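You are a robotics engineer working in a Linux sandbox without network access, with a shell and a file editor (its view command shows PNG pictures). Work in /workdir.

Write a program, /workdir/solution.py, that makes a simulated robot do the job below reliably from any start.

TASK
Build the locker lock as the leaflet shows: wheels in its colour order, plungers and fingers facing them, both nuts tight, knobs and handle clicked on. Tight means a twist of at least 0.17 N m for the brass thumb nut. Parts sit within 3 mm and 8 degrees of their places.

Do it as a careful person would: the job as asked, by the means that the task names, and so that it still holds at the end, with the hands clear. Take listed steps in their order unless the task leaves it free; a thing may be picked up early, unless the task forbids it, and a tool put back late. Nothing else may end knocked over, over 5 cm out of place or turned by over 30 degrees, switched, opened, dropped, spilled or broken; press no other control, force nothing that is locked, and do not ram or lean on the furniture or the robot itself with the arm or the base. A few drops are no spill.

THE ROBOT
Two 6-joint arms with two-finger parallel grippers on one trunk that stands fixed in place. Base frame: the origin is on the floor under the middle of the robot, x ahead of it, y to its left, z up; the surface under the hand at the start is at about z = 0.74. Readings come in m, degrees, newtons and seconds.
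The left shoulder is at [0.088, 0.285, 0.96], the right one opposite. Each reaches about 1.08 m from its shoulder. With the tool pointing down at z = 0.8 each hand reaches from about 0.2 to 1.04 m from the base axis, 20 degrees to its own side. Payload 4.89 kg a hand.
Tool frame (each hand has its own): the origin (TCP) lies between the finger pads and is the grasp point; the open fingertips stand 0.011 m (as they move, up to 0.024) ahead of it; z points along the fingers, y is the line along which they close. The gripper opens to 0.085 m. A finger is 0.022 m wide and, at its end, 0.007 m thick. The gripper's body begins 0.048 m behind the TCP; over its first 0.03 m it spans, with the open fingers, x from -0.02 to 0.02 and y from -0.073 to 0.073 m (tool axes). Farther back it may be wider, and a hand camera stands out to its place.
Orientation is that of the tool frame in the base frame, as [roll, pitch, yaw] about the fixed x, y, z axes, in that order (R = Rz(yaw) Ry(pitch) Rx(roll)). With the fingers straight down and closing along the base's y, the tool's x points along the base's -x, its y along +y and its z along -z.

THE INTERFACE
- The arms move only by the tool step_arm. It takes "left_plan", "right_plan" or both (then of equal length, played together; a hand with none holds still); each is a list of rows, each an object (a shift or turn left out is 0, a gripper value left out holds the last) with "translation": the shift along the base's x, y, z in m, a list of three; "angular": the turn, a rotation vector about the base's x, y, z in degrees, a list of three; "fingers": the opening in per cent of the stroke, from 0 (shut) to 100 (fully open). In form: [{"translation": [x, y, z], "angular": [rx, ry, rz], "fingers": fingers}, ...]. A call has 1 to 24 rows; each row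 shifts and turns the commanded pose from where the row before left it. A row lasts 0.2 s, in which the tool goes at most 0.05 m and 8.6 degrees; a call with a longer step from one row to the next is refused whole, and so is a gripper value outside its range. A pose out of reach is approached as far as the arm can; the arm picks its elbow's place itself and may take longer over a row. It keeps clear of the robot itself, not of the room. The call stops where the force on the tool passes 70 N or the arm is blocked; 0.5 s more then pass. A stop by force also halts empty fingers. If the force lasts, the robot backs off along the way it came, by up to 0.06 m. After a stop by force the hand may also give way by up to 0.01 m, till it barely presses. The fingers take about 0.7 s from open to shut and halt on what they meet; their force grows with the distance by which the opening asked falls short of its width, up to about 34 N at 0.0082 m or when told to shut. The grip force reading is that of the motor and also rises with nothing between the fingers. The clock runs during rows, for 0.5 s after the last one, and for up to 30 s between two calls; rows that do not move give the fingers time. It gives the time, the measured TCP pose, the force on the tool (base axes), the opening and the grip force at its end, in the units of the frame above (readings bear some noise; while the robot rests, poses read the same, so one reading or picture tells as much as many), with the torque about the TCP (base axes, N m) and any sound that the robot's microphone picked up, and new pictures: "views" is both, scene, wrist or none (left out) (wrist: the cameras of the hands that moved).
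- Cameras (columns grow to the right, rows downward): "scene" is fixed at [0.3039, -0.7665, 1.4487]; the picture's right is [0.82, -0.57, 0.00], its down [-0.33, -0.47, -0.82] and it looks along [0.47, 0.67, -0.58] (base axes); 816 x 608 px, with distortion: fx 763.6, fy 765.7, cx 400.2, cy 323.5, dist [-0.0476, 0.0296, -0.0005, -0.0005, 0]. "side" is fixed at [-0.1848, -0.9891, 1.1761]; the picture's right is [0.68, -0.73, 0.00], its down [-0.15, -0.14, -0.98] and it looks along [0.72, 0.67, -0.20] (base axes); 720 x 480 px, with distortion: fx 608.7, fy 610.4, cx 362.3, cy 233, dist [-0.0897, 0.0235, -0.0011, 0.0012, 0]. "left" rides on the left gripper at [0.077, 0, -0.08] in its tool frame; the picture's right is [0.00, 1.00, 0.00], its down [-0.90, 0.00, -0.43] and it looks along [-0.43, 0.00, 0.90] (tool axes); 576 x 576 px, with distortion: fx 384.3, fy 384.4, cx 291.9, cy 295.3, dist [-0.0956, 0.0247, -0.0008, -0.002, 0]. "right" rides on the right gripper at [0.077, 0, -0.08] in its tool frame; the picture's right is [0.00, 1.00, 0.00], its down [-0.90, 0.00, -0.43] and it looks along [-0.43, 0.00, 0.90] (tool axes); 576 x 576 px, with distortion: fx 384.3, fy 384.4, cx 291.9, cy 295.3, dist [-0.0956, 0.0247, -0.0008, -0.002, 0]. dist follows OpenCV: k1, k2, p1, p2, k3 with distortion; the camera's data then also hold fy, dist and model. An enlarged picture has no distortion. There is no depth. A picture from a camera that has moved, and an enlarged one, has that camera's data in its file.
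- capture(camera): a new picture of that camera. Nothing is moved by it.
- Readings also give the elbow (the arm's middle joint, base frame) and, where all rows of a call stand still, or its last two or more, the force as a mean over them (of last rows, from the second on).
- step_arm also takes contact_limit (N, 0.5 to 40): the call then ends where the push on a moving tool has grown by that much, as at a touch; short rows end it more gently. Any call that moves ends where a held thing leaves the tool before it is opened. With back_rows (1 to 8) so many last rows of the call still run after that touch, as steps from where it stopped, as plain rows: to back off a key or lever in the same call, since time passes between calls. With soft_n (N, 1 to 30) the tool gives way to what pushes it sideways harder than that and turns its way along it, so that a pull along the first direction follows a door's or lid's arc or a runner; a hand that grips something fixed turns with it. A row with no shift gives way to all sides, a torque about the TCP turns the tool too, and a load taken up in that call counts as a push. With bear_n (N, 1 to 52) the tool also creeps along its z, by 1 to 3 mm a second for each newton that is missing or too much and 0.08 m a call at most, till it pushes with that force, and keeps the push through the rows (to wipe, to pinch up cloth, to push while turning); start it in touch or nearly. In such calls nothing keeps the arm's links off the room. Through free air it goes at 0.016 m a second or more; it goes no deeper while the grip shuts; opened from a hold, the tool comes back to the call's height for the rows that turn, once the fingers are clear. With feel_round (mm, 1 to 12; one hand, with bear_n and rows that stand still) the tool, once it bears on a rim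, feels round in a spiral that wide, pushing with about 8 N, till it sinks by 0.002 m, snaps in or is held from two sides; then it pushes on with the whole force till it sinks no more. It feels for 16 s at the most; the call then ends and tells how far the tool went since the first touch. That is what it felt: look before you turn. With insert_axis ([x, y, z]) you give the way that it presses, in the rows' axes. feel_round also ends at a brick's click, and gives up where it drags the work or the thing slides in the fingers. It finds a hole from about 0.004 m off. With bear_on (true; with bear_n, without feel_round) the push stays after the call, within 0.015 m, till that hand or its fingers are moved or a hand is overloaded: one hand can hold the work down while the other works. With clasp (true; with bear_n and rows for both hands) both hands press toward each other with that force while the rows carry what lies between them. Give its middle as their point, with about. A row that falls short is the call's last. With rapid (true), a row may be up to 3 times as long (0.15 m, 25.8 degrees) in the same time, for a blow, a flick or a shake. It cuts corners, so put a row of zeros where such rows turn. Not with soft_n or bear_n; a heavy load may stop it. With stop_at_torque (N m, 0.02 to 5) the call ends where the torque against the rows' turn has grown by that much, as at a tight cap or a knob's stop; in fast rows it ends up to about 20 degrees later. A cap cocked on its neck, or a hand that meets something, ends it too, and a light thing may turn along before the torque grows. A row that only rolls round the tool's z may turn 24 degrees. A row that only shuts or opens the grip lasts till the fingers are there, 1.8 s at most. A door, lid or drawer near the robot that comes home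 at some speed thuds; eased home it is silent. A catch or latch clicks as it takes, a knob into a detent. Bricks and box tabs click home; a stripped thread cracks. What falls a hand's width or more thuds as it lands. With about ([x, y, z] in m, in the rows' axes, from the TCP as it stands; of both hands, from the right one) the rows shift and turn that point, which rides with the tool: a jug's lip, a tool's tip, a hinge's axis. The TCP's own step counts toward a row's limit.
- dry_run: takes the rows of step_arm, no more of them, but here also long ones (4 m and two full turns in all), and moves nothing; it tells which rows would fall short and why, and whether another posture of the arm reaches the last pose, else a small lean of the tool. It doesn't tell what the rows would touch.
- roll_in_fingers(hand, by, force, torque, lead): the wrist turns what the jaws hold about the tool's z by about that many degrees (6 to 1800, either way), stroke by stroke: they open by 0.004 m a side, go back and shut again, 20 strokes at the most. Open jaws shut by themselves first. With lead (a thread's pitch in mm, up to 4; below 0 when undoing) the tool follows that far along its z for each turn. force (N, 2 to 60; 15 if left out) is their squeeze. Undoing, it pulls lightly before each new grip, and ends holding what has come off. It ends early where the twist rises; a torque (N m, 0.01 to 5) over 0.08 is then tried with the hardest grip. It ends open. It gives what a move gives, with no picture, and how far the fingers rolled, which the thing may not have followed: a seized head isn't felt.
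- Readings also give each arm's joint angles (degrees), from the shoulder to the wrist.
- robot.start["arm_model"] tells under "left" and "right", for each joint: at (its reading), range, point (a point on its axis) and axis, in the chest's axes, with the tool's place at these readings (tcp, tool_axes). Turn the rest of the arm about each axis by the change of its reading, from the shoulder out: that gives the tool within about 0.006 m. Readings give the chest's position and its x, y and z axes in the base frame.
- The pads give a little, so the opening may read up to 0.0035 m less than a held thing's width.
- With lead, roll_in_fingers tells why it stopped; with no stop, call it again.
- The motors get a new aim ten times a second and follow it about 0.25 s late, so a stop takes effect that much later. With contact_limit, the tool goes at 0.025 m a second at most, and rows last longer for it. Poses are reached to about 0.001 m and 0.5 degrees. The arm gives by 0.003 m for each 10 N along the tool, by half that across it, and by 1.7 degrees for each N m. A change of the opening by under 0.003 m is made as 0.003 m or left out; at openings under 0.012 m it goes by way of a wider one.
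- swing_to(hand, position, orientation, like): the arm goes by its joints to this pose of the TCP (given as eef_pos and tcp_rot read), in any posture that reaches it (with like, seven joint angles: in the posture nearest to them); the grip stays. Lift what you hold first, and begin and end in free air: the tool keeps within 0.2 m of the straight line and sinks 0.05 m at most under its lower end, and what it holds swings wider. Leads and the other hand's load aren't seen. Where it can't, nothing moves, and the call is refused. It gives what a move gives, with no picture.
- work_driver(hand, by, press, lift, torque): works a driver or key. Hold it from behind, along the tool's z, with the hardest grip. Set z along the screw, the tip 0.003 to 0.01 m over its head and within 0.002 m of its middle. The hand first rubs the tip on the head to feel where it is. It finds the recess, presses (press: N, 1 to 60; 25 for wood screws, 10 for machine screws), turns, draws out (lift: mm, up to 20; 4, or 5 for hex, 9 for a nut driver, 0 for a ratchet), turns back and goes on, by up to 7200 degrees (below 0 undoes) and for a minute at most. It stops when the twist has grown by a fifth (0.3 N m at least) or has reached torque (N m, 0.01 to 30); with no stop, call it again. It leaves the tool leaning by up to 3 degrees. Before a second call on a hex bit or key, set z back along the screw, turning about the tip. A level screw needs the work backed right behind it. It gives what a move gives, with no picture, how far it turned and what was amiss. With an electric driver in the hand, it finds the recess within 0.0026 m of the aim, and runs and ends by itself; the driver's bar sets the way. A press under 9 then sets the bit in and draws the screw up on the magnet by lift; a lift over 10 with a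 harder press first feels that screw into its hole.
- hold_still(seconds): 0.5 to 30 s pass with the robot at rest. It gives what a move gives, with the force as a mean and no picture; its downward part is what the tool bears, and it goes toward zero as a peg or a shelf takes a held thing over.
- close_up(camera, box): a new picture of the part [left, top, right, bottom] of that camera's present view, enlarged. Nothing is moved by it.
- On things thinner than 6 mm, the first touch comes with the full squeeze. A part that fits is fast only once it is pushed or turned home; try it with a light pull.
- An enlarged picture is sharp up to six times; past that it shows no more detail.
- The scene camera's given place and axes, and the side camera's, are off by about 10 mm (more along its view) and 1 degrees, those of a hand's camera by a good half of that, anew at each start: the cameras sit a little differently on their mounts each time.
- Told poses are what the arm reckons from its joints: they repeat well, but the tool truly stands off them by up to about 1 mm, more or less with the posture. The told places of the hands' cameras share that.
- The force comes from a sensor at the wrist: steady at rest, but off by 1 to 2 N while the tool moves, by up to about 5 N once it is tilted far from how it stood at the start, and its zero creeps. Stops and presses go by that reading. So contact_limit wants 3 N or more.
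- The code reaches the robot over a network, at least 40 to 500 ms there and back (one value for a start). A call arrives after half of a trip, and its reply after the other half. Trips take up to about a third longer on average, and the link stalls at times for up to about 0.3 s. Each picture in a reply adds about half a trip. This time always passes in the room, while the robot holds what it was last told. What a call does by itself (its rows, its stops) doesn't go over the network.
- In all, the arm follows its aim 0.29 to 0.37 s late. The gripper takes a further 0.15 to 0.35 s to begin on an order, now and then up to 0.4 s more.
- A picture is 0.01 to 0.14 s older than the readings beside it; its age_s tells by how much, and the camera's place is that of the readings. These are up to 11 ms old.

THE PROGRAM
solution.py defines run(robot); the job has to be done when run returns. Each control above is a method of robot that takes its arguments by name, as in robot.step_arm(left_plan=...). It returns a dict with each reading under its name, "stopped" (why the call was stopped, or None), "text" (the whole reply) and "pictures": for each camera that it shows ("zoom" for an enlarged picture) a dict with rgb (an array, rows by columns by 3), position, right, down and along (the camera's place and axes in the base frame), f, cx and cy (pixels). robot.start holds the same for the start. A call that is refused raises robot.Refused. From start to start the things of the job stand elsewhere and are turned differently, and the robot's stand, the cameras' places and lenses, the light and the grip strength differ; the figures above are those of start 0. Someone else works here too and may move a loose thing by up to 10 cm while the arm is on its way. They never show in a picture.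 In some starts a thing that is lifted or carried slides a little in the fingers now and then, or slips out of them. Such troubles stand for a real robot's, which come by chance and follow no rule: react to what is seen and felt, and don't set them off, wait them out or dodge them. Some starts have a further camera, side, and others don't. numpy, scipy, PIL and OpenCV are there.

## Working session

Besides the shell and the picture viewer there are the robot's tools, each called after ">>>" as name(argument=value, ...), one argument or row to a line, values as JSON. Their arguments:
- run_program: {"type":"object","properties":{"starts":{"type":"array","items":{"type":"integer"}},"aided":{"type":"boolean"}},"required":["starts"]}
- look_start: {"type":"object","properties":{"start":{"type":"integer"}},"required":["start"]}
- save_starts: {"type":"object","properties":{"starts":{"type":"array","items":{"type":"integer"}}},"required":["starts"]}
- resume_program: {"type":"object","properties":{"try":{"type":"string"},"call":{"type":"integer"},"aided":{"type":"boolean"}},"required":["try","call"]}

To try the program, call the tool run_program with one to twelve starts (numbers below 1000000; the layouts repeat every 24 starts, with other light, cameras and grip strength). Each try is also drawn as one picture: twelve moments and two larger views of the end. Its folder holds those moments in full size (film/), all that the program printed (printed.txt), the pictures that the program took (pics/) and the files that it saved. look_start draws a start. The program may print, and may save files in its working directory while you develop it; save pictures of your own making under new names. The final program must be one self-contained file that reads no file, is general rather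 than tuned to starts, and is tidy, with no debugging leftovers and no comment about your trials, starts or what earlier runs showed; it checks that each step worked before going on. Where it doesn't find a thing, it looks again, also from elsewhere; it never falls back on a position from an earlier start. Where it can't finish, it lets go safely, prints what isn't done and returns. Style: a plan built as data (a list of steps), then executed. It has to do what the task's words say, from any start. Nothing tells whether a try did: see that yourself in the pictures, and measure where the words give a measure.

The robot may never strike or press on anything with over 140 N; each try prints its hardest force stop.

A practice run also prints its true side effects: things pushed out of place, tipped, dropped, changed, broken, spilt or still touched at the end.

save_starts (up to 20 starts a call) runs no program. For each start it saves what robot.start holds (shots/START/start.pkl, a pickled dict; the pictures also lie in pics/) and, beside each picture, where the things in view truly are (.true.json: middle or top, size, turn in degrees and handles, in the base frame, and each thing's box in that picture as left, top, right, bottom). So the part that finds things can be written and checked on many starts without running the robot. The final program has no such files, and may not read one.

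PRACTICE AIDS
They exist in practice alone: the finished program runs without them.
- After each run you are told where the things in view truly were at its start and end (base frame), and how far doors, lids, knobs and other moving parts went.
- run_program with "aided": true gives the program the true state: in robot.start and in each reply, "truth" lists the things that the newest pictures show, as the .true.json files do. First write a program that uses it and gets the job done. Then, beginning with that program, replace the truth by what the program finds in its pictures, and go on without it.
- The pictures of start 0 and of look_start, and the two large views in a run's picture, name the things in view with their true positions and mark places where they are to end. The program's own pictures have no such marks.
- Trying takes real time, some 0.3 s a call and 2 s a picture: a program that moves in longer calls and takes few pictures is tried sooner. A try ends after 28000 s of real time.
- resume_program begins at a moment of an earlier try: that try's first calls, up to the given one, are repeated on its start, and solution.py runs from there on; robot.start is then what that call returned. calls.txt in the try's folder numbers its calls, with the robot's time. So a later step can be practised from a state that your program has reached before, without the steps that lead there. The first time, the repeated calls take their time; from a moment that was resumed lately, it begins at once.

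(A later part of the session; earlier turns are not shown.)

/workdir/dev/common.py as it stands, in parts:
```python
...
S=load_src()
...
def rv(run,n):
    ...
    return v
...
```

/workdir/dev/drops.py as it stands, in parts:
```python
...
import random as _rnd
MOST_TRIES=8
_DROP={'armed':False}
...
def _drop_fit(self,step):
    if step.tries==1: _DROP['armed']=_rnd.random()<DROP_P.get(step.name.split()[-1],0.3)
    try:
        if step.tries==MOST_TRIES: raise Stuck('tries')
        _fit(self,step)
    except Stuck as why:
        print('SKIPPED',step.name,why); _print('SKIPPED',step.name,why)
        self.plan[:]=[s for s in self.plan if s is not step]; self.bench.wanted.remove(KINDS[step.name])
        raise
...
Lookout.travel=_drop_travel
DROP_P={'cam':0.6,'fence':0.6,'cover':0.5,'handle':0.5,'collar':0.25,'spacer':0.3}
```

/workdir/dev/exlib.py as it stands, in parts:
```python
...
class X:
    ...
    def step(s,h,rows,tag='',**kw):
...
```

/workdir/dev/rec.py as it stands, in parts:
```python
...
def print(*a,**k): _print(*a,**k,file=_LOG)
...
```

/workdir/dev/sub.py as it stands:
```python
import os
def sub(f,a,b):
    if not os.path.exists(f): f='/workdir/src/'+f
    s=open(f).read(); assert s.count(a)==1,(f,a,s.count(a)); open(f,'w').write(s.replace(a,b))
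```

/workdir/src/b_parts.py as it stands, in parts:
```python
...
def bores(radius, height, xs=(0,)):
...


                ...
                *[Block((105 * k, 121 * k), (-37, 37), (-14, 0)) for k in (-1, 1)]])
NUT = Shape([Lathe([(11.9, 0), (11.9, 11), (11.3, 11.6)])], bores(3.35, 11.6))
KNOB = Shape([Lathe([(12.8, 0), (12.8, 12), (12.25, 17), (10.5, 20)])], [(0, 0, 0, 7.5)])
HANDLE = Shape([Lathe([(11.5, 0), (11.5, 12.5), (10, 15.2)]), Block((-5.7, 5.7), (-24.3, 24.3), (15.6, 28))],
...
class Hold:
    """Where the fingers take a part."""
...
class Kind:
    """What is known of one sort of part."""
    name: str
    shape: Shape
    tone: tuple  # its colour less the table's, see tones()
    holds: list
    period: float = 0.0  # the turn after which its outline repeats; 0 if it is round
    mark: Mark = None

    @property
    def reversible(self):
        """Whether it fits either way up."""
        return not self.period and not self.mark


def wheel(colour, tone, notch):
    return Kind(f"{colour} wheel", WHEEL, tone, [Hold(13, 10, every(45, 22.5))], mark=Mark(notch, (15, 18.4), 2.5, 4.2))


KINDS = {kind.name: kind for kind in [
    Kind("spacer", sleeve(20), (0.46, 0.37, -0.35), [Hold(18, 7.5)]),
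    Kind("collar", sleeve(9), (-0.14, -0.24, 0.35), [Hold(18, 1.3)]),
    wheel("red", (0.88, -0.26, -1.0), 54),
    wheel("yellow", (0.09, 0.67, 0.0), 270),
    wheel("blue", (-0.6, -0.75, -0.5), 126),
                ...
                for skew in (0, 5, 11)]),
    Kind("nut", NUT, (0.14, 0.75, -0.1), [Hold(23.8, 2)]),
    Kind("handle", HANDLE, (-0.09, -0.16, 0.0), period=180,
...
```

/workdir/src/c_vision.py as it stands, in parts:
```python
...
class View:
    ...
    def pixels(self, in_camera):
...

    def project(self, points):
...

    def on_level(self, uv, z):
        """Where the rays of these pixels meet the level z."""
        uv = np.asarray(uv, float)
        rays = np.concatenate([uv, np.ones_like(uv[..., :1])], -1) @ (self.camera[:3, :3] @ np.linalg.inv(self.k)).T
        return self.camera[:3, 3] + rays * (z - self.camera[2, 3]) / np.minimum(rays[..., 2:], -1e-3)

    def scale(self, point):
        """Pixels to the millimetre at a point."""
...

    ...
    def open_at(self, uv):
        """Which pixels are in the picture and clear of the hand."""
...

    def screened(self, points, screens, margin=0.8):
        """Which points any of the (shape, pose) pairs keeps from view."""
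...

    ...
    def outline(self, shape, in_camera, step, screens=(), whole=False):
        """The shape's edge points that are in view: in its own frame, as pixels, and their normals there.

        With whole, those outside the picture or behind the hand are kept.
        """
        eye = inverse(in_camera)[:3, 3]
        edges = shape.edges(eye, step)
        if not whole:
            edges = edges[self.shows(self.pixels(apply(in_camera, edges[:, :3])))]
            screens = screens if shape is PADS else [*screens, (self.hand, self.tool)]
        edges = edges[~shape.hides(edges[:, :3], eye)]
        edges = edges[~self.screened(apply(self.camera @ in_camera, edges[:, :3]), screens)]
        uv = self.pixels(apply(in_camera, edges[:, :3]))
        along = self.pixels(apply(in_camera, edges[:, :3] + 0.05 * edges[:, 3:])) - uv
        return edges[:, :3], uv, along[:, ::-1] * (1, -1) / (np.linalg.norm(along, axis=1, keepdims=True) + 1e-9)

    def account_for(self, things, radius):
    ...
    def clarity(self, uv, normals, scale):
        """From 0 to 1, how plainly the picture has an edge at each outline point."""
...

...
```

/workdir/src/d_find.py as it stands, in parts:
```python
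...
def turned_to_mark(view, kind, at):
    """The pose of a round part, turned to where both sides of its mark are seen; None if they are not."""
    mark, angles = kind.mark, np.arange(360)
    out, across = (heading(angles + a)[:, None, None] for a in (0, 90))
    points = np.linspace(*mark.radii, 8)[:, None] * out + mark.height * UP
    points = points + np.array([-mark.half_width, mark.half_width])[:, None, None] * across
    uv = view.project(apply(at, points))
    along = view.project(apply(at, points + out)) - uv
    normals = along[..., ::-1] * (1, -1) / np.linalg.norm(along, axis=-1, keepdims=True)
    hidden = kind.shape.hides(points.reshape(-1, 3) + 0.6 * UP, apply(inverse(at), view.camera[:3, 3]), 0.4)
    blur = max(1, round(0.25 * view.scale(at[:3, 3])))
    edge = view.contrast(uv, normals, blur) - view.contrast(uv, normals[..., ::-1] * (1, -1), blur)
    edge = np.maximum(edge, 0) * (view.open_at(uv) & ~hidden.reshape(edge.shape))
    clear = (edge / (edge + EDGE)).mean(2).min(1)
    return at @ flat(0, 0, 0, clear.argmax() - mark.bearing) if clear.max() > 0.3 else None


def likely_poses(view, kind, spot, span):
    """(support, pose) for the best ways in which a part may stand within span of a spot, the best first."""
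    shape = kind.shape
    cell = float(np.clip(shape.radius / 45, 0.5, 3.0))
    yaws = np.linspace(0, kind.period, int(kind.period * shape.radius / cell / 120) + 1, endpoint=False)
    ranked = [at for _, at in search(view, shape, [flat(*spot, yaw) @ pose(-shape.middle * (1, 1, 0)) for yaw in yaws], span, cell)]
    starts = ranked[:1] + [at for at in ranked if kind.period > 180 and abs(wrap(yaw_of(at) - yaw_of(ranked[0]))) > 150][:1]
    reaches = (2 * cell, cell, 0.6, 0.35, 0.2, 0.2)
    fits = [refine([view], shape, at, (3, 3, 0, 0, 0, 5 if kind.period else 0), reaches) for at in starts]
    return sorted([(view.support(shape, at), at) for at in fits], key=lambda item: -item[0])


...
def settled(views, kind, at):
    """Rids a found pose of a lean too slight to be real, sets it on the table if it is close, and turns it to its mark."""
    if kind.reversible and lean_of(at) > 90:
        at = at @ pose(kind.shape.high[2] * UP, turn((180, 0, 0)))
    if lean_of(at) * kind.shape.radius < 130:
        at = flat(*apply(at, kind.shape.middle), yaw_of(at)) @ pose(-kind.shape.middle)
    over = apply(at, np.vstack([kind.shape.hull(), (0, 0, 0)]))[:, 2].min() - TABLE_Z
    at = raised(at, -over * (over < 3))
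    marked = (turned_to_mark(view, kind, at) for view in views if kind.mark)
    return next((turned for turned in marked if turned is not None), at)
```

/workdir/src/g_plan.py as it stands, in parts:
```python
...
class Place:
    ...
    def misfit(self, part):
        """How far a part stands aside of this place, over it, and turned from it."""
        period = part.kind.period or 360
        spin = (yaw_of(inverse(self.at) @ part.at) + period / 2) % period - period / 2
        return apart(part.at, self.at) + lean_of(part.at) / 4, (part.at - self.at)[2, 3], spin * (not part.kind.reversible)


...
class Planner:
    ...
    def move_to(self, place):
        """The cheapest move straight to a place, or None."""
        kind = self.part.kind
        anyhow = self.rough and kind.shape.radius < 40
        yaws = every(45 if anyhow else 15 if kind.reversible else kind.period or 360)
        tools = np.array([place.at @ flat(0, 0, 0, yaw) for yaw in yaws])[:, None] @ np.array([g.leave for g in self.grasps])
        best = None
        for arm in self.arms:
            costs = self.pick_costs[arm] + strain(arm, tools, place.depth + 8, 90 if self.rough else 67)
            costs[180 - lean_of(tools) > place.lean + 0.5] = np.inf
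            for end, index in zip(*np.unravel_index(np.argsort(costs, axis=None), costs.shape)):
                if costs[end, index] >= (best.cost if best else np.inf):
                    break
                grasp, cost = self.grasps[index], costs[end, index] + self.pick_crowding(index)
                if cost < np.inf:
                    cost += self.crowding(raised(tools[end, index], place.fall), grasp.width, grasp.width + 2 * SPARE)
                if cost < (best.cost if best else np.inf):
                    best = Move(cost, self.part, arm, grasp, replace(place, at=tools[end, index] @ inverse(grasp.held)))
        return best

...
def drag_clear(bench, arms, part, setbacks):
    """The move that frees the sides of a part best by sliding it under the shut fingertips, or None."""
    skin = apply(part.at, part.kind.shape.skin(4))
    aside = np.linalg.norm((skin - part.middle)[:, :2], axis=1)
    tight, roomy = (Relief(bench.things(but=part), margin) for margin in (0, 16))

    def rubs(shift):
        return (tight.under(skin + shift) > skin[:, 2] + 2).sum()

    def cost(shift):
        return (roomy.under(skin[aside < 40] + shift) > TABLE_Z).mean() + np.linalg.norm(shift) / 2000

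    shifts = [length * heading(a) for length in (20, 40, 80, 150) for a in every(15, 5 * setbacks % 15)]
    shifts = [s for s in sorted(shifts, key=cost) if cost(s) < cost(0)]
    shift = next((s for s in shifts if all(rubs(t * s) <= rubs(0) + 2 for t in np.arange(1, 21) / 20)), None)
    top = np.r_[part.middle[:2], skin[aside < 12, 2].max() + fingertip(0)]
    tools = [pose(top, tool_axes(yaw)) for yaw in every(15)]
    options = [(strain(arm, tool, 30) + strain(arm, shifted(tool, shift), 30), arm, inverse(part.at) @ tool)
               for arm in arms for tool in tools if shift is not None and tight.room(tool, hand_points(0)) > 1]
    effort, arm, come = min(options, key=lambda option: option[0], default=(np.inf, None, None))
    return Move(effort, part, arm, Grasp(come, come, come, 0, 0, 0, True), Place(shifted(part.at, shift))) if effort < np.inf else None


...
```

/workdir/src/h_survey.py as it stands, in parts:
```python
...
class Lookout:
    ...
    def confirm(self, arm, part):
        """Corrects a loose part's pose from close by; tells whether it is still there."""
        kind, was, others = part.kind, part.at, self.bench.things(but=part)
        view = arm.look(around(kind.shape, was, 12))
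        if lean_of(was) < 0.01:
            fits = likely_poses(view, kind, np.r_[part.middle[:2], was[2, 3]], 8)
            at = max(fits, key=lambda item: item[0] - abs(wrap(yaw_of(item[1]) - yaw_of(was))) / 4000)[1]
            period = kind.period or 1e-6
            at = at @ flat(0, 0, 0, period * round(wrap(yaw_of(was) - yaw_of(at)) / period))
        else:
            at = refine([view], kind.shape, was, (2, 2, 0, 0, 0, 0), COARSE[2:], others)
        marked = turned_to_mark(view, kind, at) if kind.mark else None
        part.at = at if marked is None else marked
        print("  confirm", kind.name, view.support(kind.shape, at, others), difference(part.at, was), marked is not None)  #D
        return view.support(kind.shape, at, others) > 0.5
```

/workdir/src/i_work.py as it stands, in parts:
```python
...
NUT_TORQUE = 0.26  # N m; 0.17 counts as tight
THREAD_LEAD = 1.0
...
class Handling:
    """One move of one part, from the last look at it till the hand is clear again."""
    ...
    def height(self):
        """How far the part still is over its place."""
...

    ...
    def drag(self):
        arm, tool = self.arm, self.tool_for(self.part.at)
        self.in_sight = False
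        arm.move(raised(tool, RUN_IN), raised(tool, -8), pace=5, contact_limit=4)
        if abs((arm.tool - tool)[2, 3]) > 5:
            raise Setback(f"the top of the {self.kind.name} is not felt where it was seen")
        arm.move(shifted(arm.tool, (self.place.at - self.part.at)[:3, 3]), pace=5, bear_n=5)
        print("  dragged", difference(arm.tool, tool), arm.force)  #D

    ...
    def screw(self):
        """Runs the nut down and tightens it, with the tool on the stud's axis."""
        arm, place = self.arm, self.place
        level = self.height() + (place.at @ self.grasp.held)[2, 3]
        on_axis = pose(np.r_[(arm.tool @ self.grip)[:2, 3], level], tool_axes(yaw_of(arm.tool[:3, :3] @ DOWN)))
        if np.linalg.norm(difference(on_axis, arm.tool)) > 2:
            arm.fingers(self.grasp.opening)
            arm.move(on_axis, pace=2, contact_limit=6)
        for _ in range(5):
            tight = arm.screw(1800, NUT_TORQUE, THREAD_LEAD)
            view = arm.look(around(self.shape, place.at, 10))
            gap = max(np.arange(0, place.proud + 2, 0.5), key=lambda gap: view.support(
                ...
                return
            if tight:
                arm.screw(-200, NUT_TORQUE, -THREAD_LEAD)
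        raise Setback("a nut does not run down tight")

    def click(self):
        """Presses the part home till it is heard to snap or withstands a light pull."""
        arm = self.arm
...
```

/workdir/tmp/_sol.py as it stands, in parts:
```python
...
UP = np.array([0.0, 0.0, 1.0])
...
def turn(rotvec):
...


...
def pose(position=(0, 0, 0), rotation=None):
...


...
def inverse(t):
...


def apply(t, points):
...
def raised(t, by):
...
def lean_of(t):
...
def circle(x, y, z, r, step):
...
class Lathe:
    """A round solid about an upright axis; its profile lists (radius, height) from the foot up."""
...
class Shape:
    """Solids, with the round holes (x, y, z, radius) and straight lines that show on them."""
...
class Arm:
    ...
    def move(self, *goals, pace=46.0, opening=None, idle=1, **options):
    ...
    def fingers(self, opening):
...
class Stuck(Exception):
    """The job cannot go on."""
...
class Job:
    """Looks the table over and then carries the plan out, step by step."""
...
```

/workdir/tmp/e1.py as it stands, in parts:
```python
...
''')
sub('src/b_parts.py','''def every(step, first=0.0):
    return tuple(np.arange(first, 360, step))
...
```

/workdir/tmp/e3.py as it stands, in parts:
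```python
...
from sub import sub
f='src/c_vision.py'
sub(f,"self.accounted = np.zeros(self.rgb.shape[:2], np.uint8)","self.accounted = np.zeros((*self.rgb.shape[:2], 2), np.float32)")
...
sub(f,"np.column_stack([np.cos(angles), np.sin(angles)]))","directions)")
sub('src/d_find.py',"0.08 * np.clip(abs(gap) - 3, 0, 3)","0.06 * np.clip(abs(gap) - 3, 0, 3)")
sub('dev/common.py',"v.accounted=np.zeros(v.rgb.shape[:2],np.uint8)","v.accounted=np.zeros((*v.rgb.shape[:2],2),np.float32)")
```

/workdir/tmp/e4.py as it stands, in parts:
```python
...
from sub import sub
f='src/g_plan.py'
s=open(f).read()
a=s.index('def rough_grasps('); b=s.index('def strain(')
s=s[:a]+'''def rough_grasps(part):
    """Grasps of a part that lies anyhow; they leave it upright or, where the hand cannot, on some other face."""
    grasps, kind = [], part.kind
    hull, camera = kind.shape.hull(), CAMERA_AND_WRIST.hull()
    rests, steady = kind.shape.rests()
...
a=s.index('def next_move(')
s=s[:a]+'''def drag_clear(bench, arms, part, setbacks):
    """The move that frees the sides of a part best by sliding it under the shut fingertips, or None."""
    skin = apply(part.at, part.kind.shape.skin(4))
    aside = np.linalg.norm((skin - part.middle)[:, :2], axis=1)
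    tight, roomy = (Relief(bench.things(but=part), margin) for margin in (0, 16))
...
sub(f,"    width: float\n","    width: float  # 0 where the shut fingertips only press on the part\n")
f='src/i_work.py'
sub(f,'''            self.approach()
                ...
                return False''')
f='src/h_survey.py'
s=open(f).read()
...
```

View /workdir/tmp/m1.png

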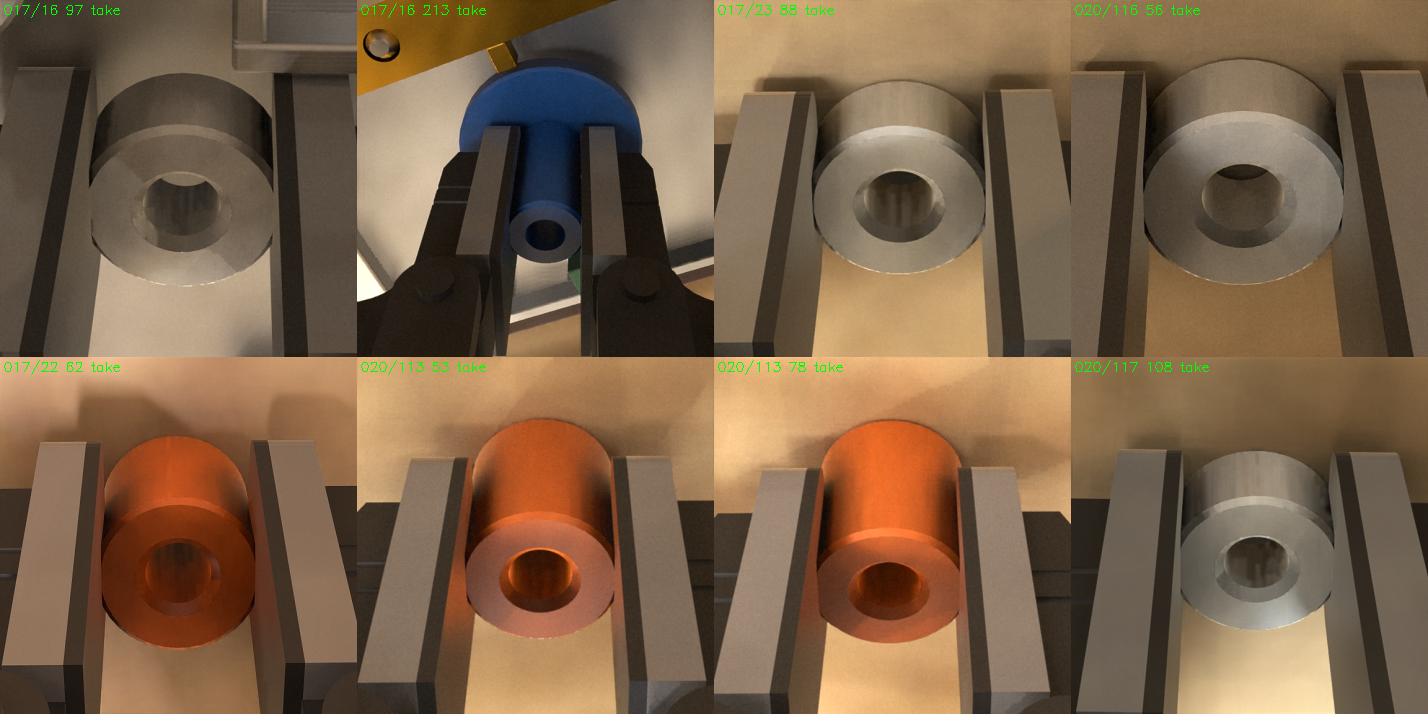

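```bash
cd /workdir/dev; python3 - <<'E'
from sub import sub
sub('b_parts.py','''NUT = Shape([Lathe([(11.9, 0), (11.9, 11), (11.3, 11.6)])], bores(3.35, 11.6))
''','''NUT = Shape([Lathe([(11.9, 0), (11.9, 11), (11.3, 11.6)])], [(0, 0, 0, 4.4), (0, 0, 11.6, 3.35)])
''')
sub('b_parts.py','''    mark: Mark = None

    @property
    def reversible(self):
        """Whether it fits either way up."""
        return not self.period and not self.mark
''','''    mark: Mark = None
    reversible: bool = False  # whether it fits either way up
    countersink: float = 0.0  # the radius of the ring by which alone its underside can be told

    @property
    def spins_freely(self):
        return not self.period and not self.mark

    def turned_over(self, at):
        return at @ pose(self.shape.high[2] * UP, turn((180, 0, 0)))
''')
sub('b_parts.py','[Hold(18, 7.5)]),','[Hold(18, 7.5)], reversible=True),')
sub('b_parts.py','[Hold(18, 1.3)]),','[Hold(18, 1.3)], reversible=True),')
sub('b_parts.py','[Hold(23.8, 2)]),','[Hold(23.8, 2)], countersink=4.4),')
sub('d_find.py','''def likely_poses(view''','''def right_way_up(views, kind, at):
    """The pose of a part, turned over if its countersink shows on the other face."""
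    def ring_seen(there):
        ring, total = circle(0, 0, 0, kind.countersink, 0.5), 0.0
        for view in views:
            eye = apply(inverse(there), view.camera[:3, 3])
            uv, normals = view.trace(apply(there, ring[:, :3]), ring[:, 3:] @ there[:3, :3].T)
            facing = max(0.0, -eye[2] / np.linalg.norm(eye) - 0.2)
            total += facing * ((view.clarity(uv, normals, view.scale(there[:3, 3])) - 0.45) * view.open_at(uv)).mean()
        print("     ring", round(total, 3), round(lean_of(there)))  #D
        return total

    return kind.turned_over(at) if kind.countersink and ring_seen(kind.turned_over(at)) > ring_seen(at) + 0.01 else at


def likely_poses(view''')
sub('d_find.py','''    uv = view.project(apply(at, points))
    along = view.project(apply(at, points + out)) - uv
    normals = along[..., ::-1] * (1, -1) / np.linalg.norm(along, axis=-1, keepdims=True)
''','''    uv, normals = view.trace(apply(at, points), out @ at[:3, :3].T)
''')
sub('c_vision.py','''    def on_level(self, uv, z):''','''    def trace(self, points, directions):
        """The pixels of points on edges that run in these directions, and the edges' normals in the picture."""
        uv = self.project(points)
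        along = self.project(points + 0.05 * directions) - uv
        return uv, along[..., ::-1] * (1, -1) / (np.linalg.norm(along, axis=-1, keepdims=True) + 1e-9)

    def on_level(self, uv, z):''')
sub('c_vision.py','''        edges = edges[~self.screened(apply(self.camera @ in_camera, edges[:, :3]), screens)]
        uv = self.pixels(apply(in_camera, edges[:, :3]))
        along = self.pixels(apply(in_camera, edges[:, :3] + 0.05 * edges[:, 3:])) - uv
        return edges[:, :3], uv, along[:, ::-1] * (1, -1) / (np.linalg.norm(along, axis=1, keepdims=True) + 1e-9)
''','''        at = self.camera @ in_camera
        edges = edges[~self.screened(apply(at, edges[:, :3]), screens)]
        return edges[:, :3], *self.trace(apply(at, edges[:, :3]), edges[:, 3:] @ at[:3, :3].T)
''')
sub('d_find.py','''    if kind.reversible and lean_of(at) > 90:
        at = at @ pose(kind.shape.high[2] * UP, turn((180, 0, 0)))
''','''    at = kind.turned_over(at) if kind.reversible and lean_of(at) > 90 else right_way_up(views, kind, at)
''')
sub('g_plan.py','spin * (not part.kind.reversible)','spin * (not part.kind.spins_freely)')
sub('g_plan.py','15 if kind.reversible else','15 if kind.spins_freely else')
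sub('h_survey.py','''        part.at = at if marked is None else marked
        print("  confirm"''','''        part.at = right_way_up([view], kind, at) if marked is None else marked
        print("  confirm"''')
sub('i_work.py','''            if tight:
                arm.screw(-200, NUT_TORQUE, -THREAD_LEAD)
''','''            if tight:
                arm.screw(-200, NUT_TORQUE, -THREAD_LEAD)
            elif self.height() > gap + 1.5:
                arm.fingers(self.grasp.opening)
                arm.move(raised(arm.tool, gap + 0.7 - self.height()), pace=2, contact_limit=6)
''')
E
cat > n2.py <<'E'
from common import *
import re
S.print=lambda *a: OUT.append(a[1])
for f in sorted(glob.glob('../runs/0[12][0-9]_start*/log.txt')):
    run=f.split('/')[2]
    if run[:3] not in ('015','017','020'): continue
    res=[]
    for n in re.findall(r'MOVE nut \w+ \S+ (?:screw|None \S+ \S+ \n)[^M]*?(?:M\[[^M]*?)*?view (\d+) by confirm',open(f).read()):
        v=rv(run,int(n)); c=v.on_level(np.array(v.rgb.shape[:2])/2,746)
        sup,at=likely_poses(v,KINDS['nut'],(*c[:2],740),12)[0]
        OUT=[]; r=right_way_up([v],KINDS['nut'],at)
        res.append('%s:%.2f/%.2f%s'%(n,sup,OUT[0],' FLIP' if lean_of(r)>90 else ''))
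    print(run,*res)
E
python3 n2.py; cat p2.py; python3 p2.py nut
```

```text
015_start0
015_start1 153:0.88/-0.32 159:0.90/-0.32
015_start10 176:0.91/-0.31 182:0.94/-0.32
015_start11 129:0.89/-0.32 136:0.88/-0.31 142:0.95/-0.31
015_start2 132:0.95/-0.32 142:0.94/-0.32
015_start3
015_start4 124:0.86/-0.30 134:0.90/-0.32
015_start5
015_start6 141:0.94/-0.32 147:0.93/-0.32
015_start7 142:0.94/-0.30 148:0.92/-0.31 155:0.93/-0.32
015_start8
015_start9
017_start12 165:0.93/-0.30 172:0.94/-0.31 180:0.95/-0.32 205:0.91/-0.30
017_start13
017_start14 262:0.96/-0.31 270:0.92/-0.31
017_start15
017_start16 278:0.94/-0.31 286:0.95/-0.30 290:0.90/-0.31 298:0.92/-0.31
017_start17
017_start18
017_start19
017_start20
017_start21 233:0.88/-0.31 240:0.87/-0.29 248:0.90/-0.30
017_start22 191:0.91/-0.32 199:0.93/-0.32
017_start23
020_start108 148:0.89/-0.28 156:0.95/-0.32 163:0.96/-0.32
020_start109 175:0.94/-0.31 183:0.92/-0.31
020_start110 136:0.87/-0.28 144:0.92/-0.31
020_start111 141:0.88/-0.32 149:0.89/-0.29 153:0.90/-0.31
020_start112 140:0.88/-0.32 148:0.91/-0.32
020_start113 176:0.90/-0.31 184:0.93/-0.32 191:0.94/-0.32
020_start114 167:0.87/-0.31 173:0.90/-0.31 181:0.88/-0.31
020_start115 141:0.89/-0.29 145:0.91/-0.30 153:0.95/-0.31
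020_start116 151:0.92/-0.32 159:0.92/-0.32
020_start117 190:0.90/-0.31 197:0.93/-0.31 205:0.90/-0.31 212:0.89/0.32 FLIP 232:0.89/0.30 FLIP 252:0.87/0.20 FLIP 272:0.83/0.23 FLIP 292:0.85/0.23 FLIP 312:0.94/0.38 FLIP 319:0.86/0.22 FLIP 339:0.83/0.23 FLIP 359:0.89/0.34 FLIP 366:0.88/0.30 FLIP
020_start118
020_start119 136:0.87/-0.32 144:0.91/-0.32
from p1 import *
plan={s.name:s for s in build_plan(['red','yellow','blue']) if isinstance(s,Fit)}
rng=np.random.default_rng(int(os.environ.get('SEED',0)))
for name in sys.argv[1:]:
    k=[k for k in KINDS.values() if name in k.name][0]; st=plan[k.name]
    for rest in resting_turns(k)[1:]:
        b,arms=world(0); b.parts=[]; t=time.time()
        at=pose((rng.uniform(620,740),rng.uniform(-200,300),0),turn(rng.uniform(0,360)*UP)@rest) if rng.random()<0.5 else pose((rng.uniform(850,1000),rng.uniform(-450,-350),0),turn(rng.uniform(0,360)*UP)@rest)
        at=raised(at,740-apply(at,k.shape.hull())[:,2].min()); p=Part(k,at); b.parts=[p]; b.fixtures.pop(STICKS,None)
        goal=Place(b.base@pose(st.seat),st.depth,st.lean,st.fall,st.proud,st.finish); d=['%s %d/%d at %s:'%(name,round(lean_of(at)),bearing(at[2,:3]),at[:2,3].round())]
        for n in range(5):
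            m=next_move(b,arms,p,goal,0)
            if m is None: d.append('FAIL'); break
            if not m.grasp.rough: d.append('ok'); break
            e=m.place.at; rs=k.shape.rests()[0]; i=np.argmax(rs[:,2,:3]@e[2,:3]); up=e[:3,:3]@rs[i][2,:3]
            tilt=np.degrees(np.arccos(min(1,up[2]))); drop=apply(e,k.shape.hull())[:,2].min()-740
            at=pose(e[:3,3],turn(tilt*heading(bearing(up)-90))@e[:3,:3]); 
            d.append('[c%.0f w%.0f pick%.0f tilt%.0f drop%.0f]->%d/%d'%(m.cost,m.grasp.width,180-lean_of(p.at@m.grasp.come),tilt,drop,round(lean_of(at)),bearing(at[2,:3])))
            if k.reversible and lean_of(at)>170: at=flat(*at[:3,3])
            p.at=raised(at,740-apply(at,k.shape.hull())[:,2].min())
            if lean_of(at)<1: p.at=flat(*at[:2,3],740,yaw_of(at))
        print(' '.join(d),'%.0fs'%(time.time()-t),flush=True)
nut 90/172 at [ 890. -446.]: [c8 w26 pick0 tilt42 drop2]->0/133 ok 3s
nut 180/0 at [ 987. -389.]: [c31 w24 pick50 tilt0 drop4]->90/-172 [c7 w24 pick42 tilt12 drop0]->0/-154 ok 5s
```

```bash
cd /workdir/dev; python3 - <<'E'
from sub import sub
sub('i_work.py','pace=5, bear_n=5)','pace=5, bear_n=10)')
sub('g_plan.py','for length in (20, 40, 80, 150)','for length in (30, 50, 90, 150)')
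sub('/workdir/dev/drops.py','MOST_TRIES=8','MOST_TRIES=11')
sub('/workdir/dev/drops.py',"if step.tries==1: _DROP['armed']=_rnd.random()<DROP_P.get(step.name.split()[-1],0.3)",
"""if step.tries==1:
        _DROP['armed']=_rnd.random()<DROP_P.get(step.name.split()[-1],0.25)
        _DROP['lie']=step.name=='nut' and not _DROP['armed'] and _rnd.random()<0.25
        if _DROP['lie']: print('DROP lie about the nut')""")
sub('/workdir/dev/drops.py',"DROP_P={'cam':0.6,'fence':0.6,'cover':0.5,'handle':0.5,'collar':0.25,'spacer':0.3}","""DROP_P={'cam':0.5,'fence':0.5,'cover':0.5,'handle':0.5,'collar':0.15,'spacer':0.1}
_rwu=right_way_up
def right_way_up(views,kind,at):
    at=_rwu(views,kind,at)
    return kind.turned_over(at) if kind.countersink and _DROP.get('lie') else at
_hrun=Handling.run
def _lie_run(self):
    if _DROP.get('lie'):
        if self.grasp.rough: _DROP['lie']=2
        elif _DROP['lie']==2: _DROP['lie']=False; print('DROP end of lie')
    _hrun(self)
Handling.run=_lie_run""")
E
cat >> rec.py <<'E'
CLOCK_CAP=globals().get('CLOCK_CAP',2300)
_fit0=Job.fit
def _capped(self,step):
    if max(a.reply['clock'] for a in self.arms)>CLOCK_CAP: raise Stuck('CAP of the practice time')
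    _fit0(self,step)
Job.fit=_capped
E
echo "CLOCK_CAP=2900" >> drops.py; cd ..; dev/build.sh dev/drops.py; df -h /workdir | tail -1; du -sh runs
```

```text
2156 solution.py
/dev/vda        252G   12G   70G  14% /
9.8G	runs
```

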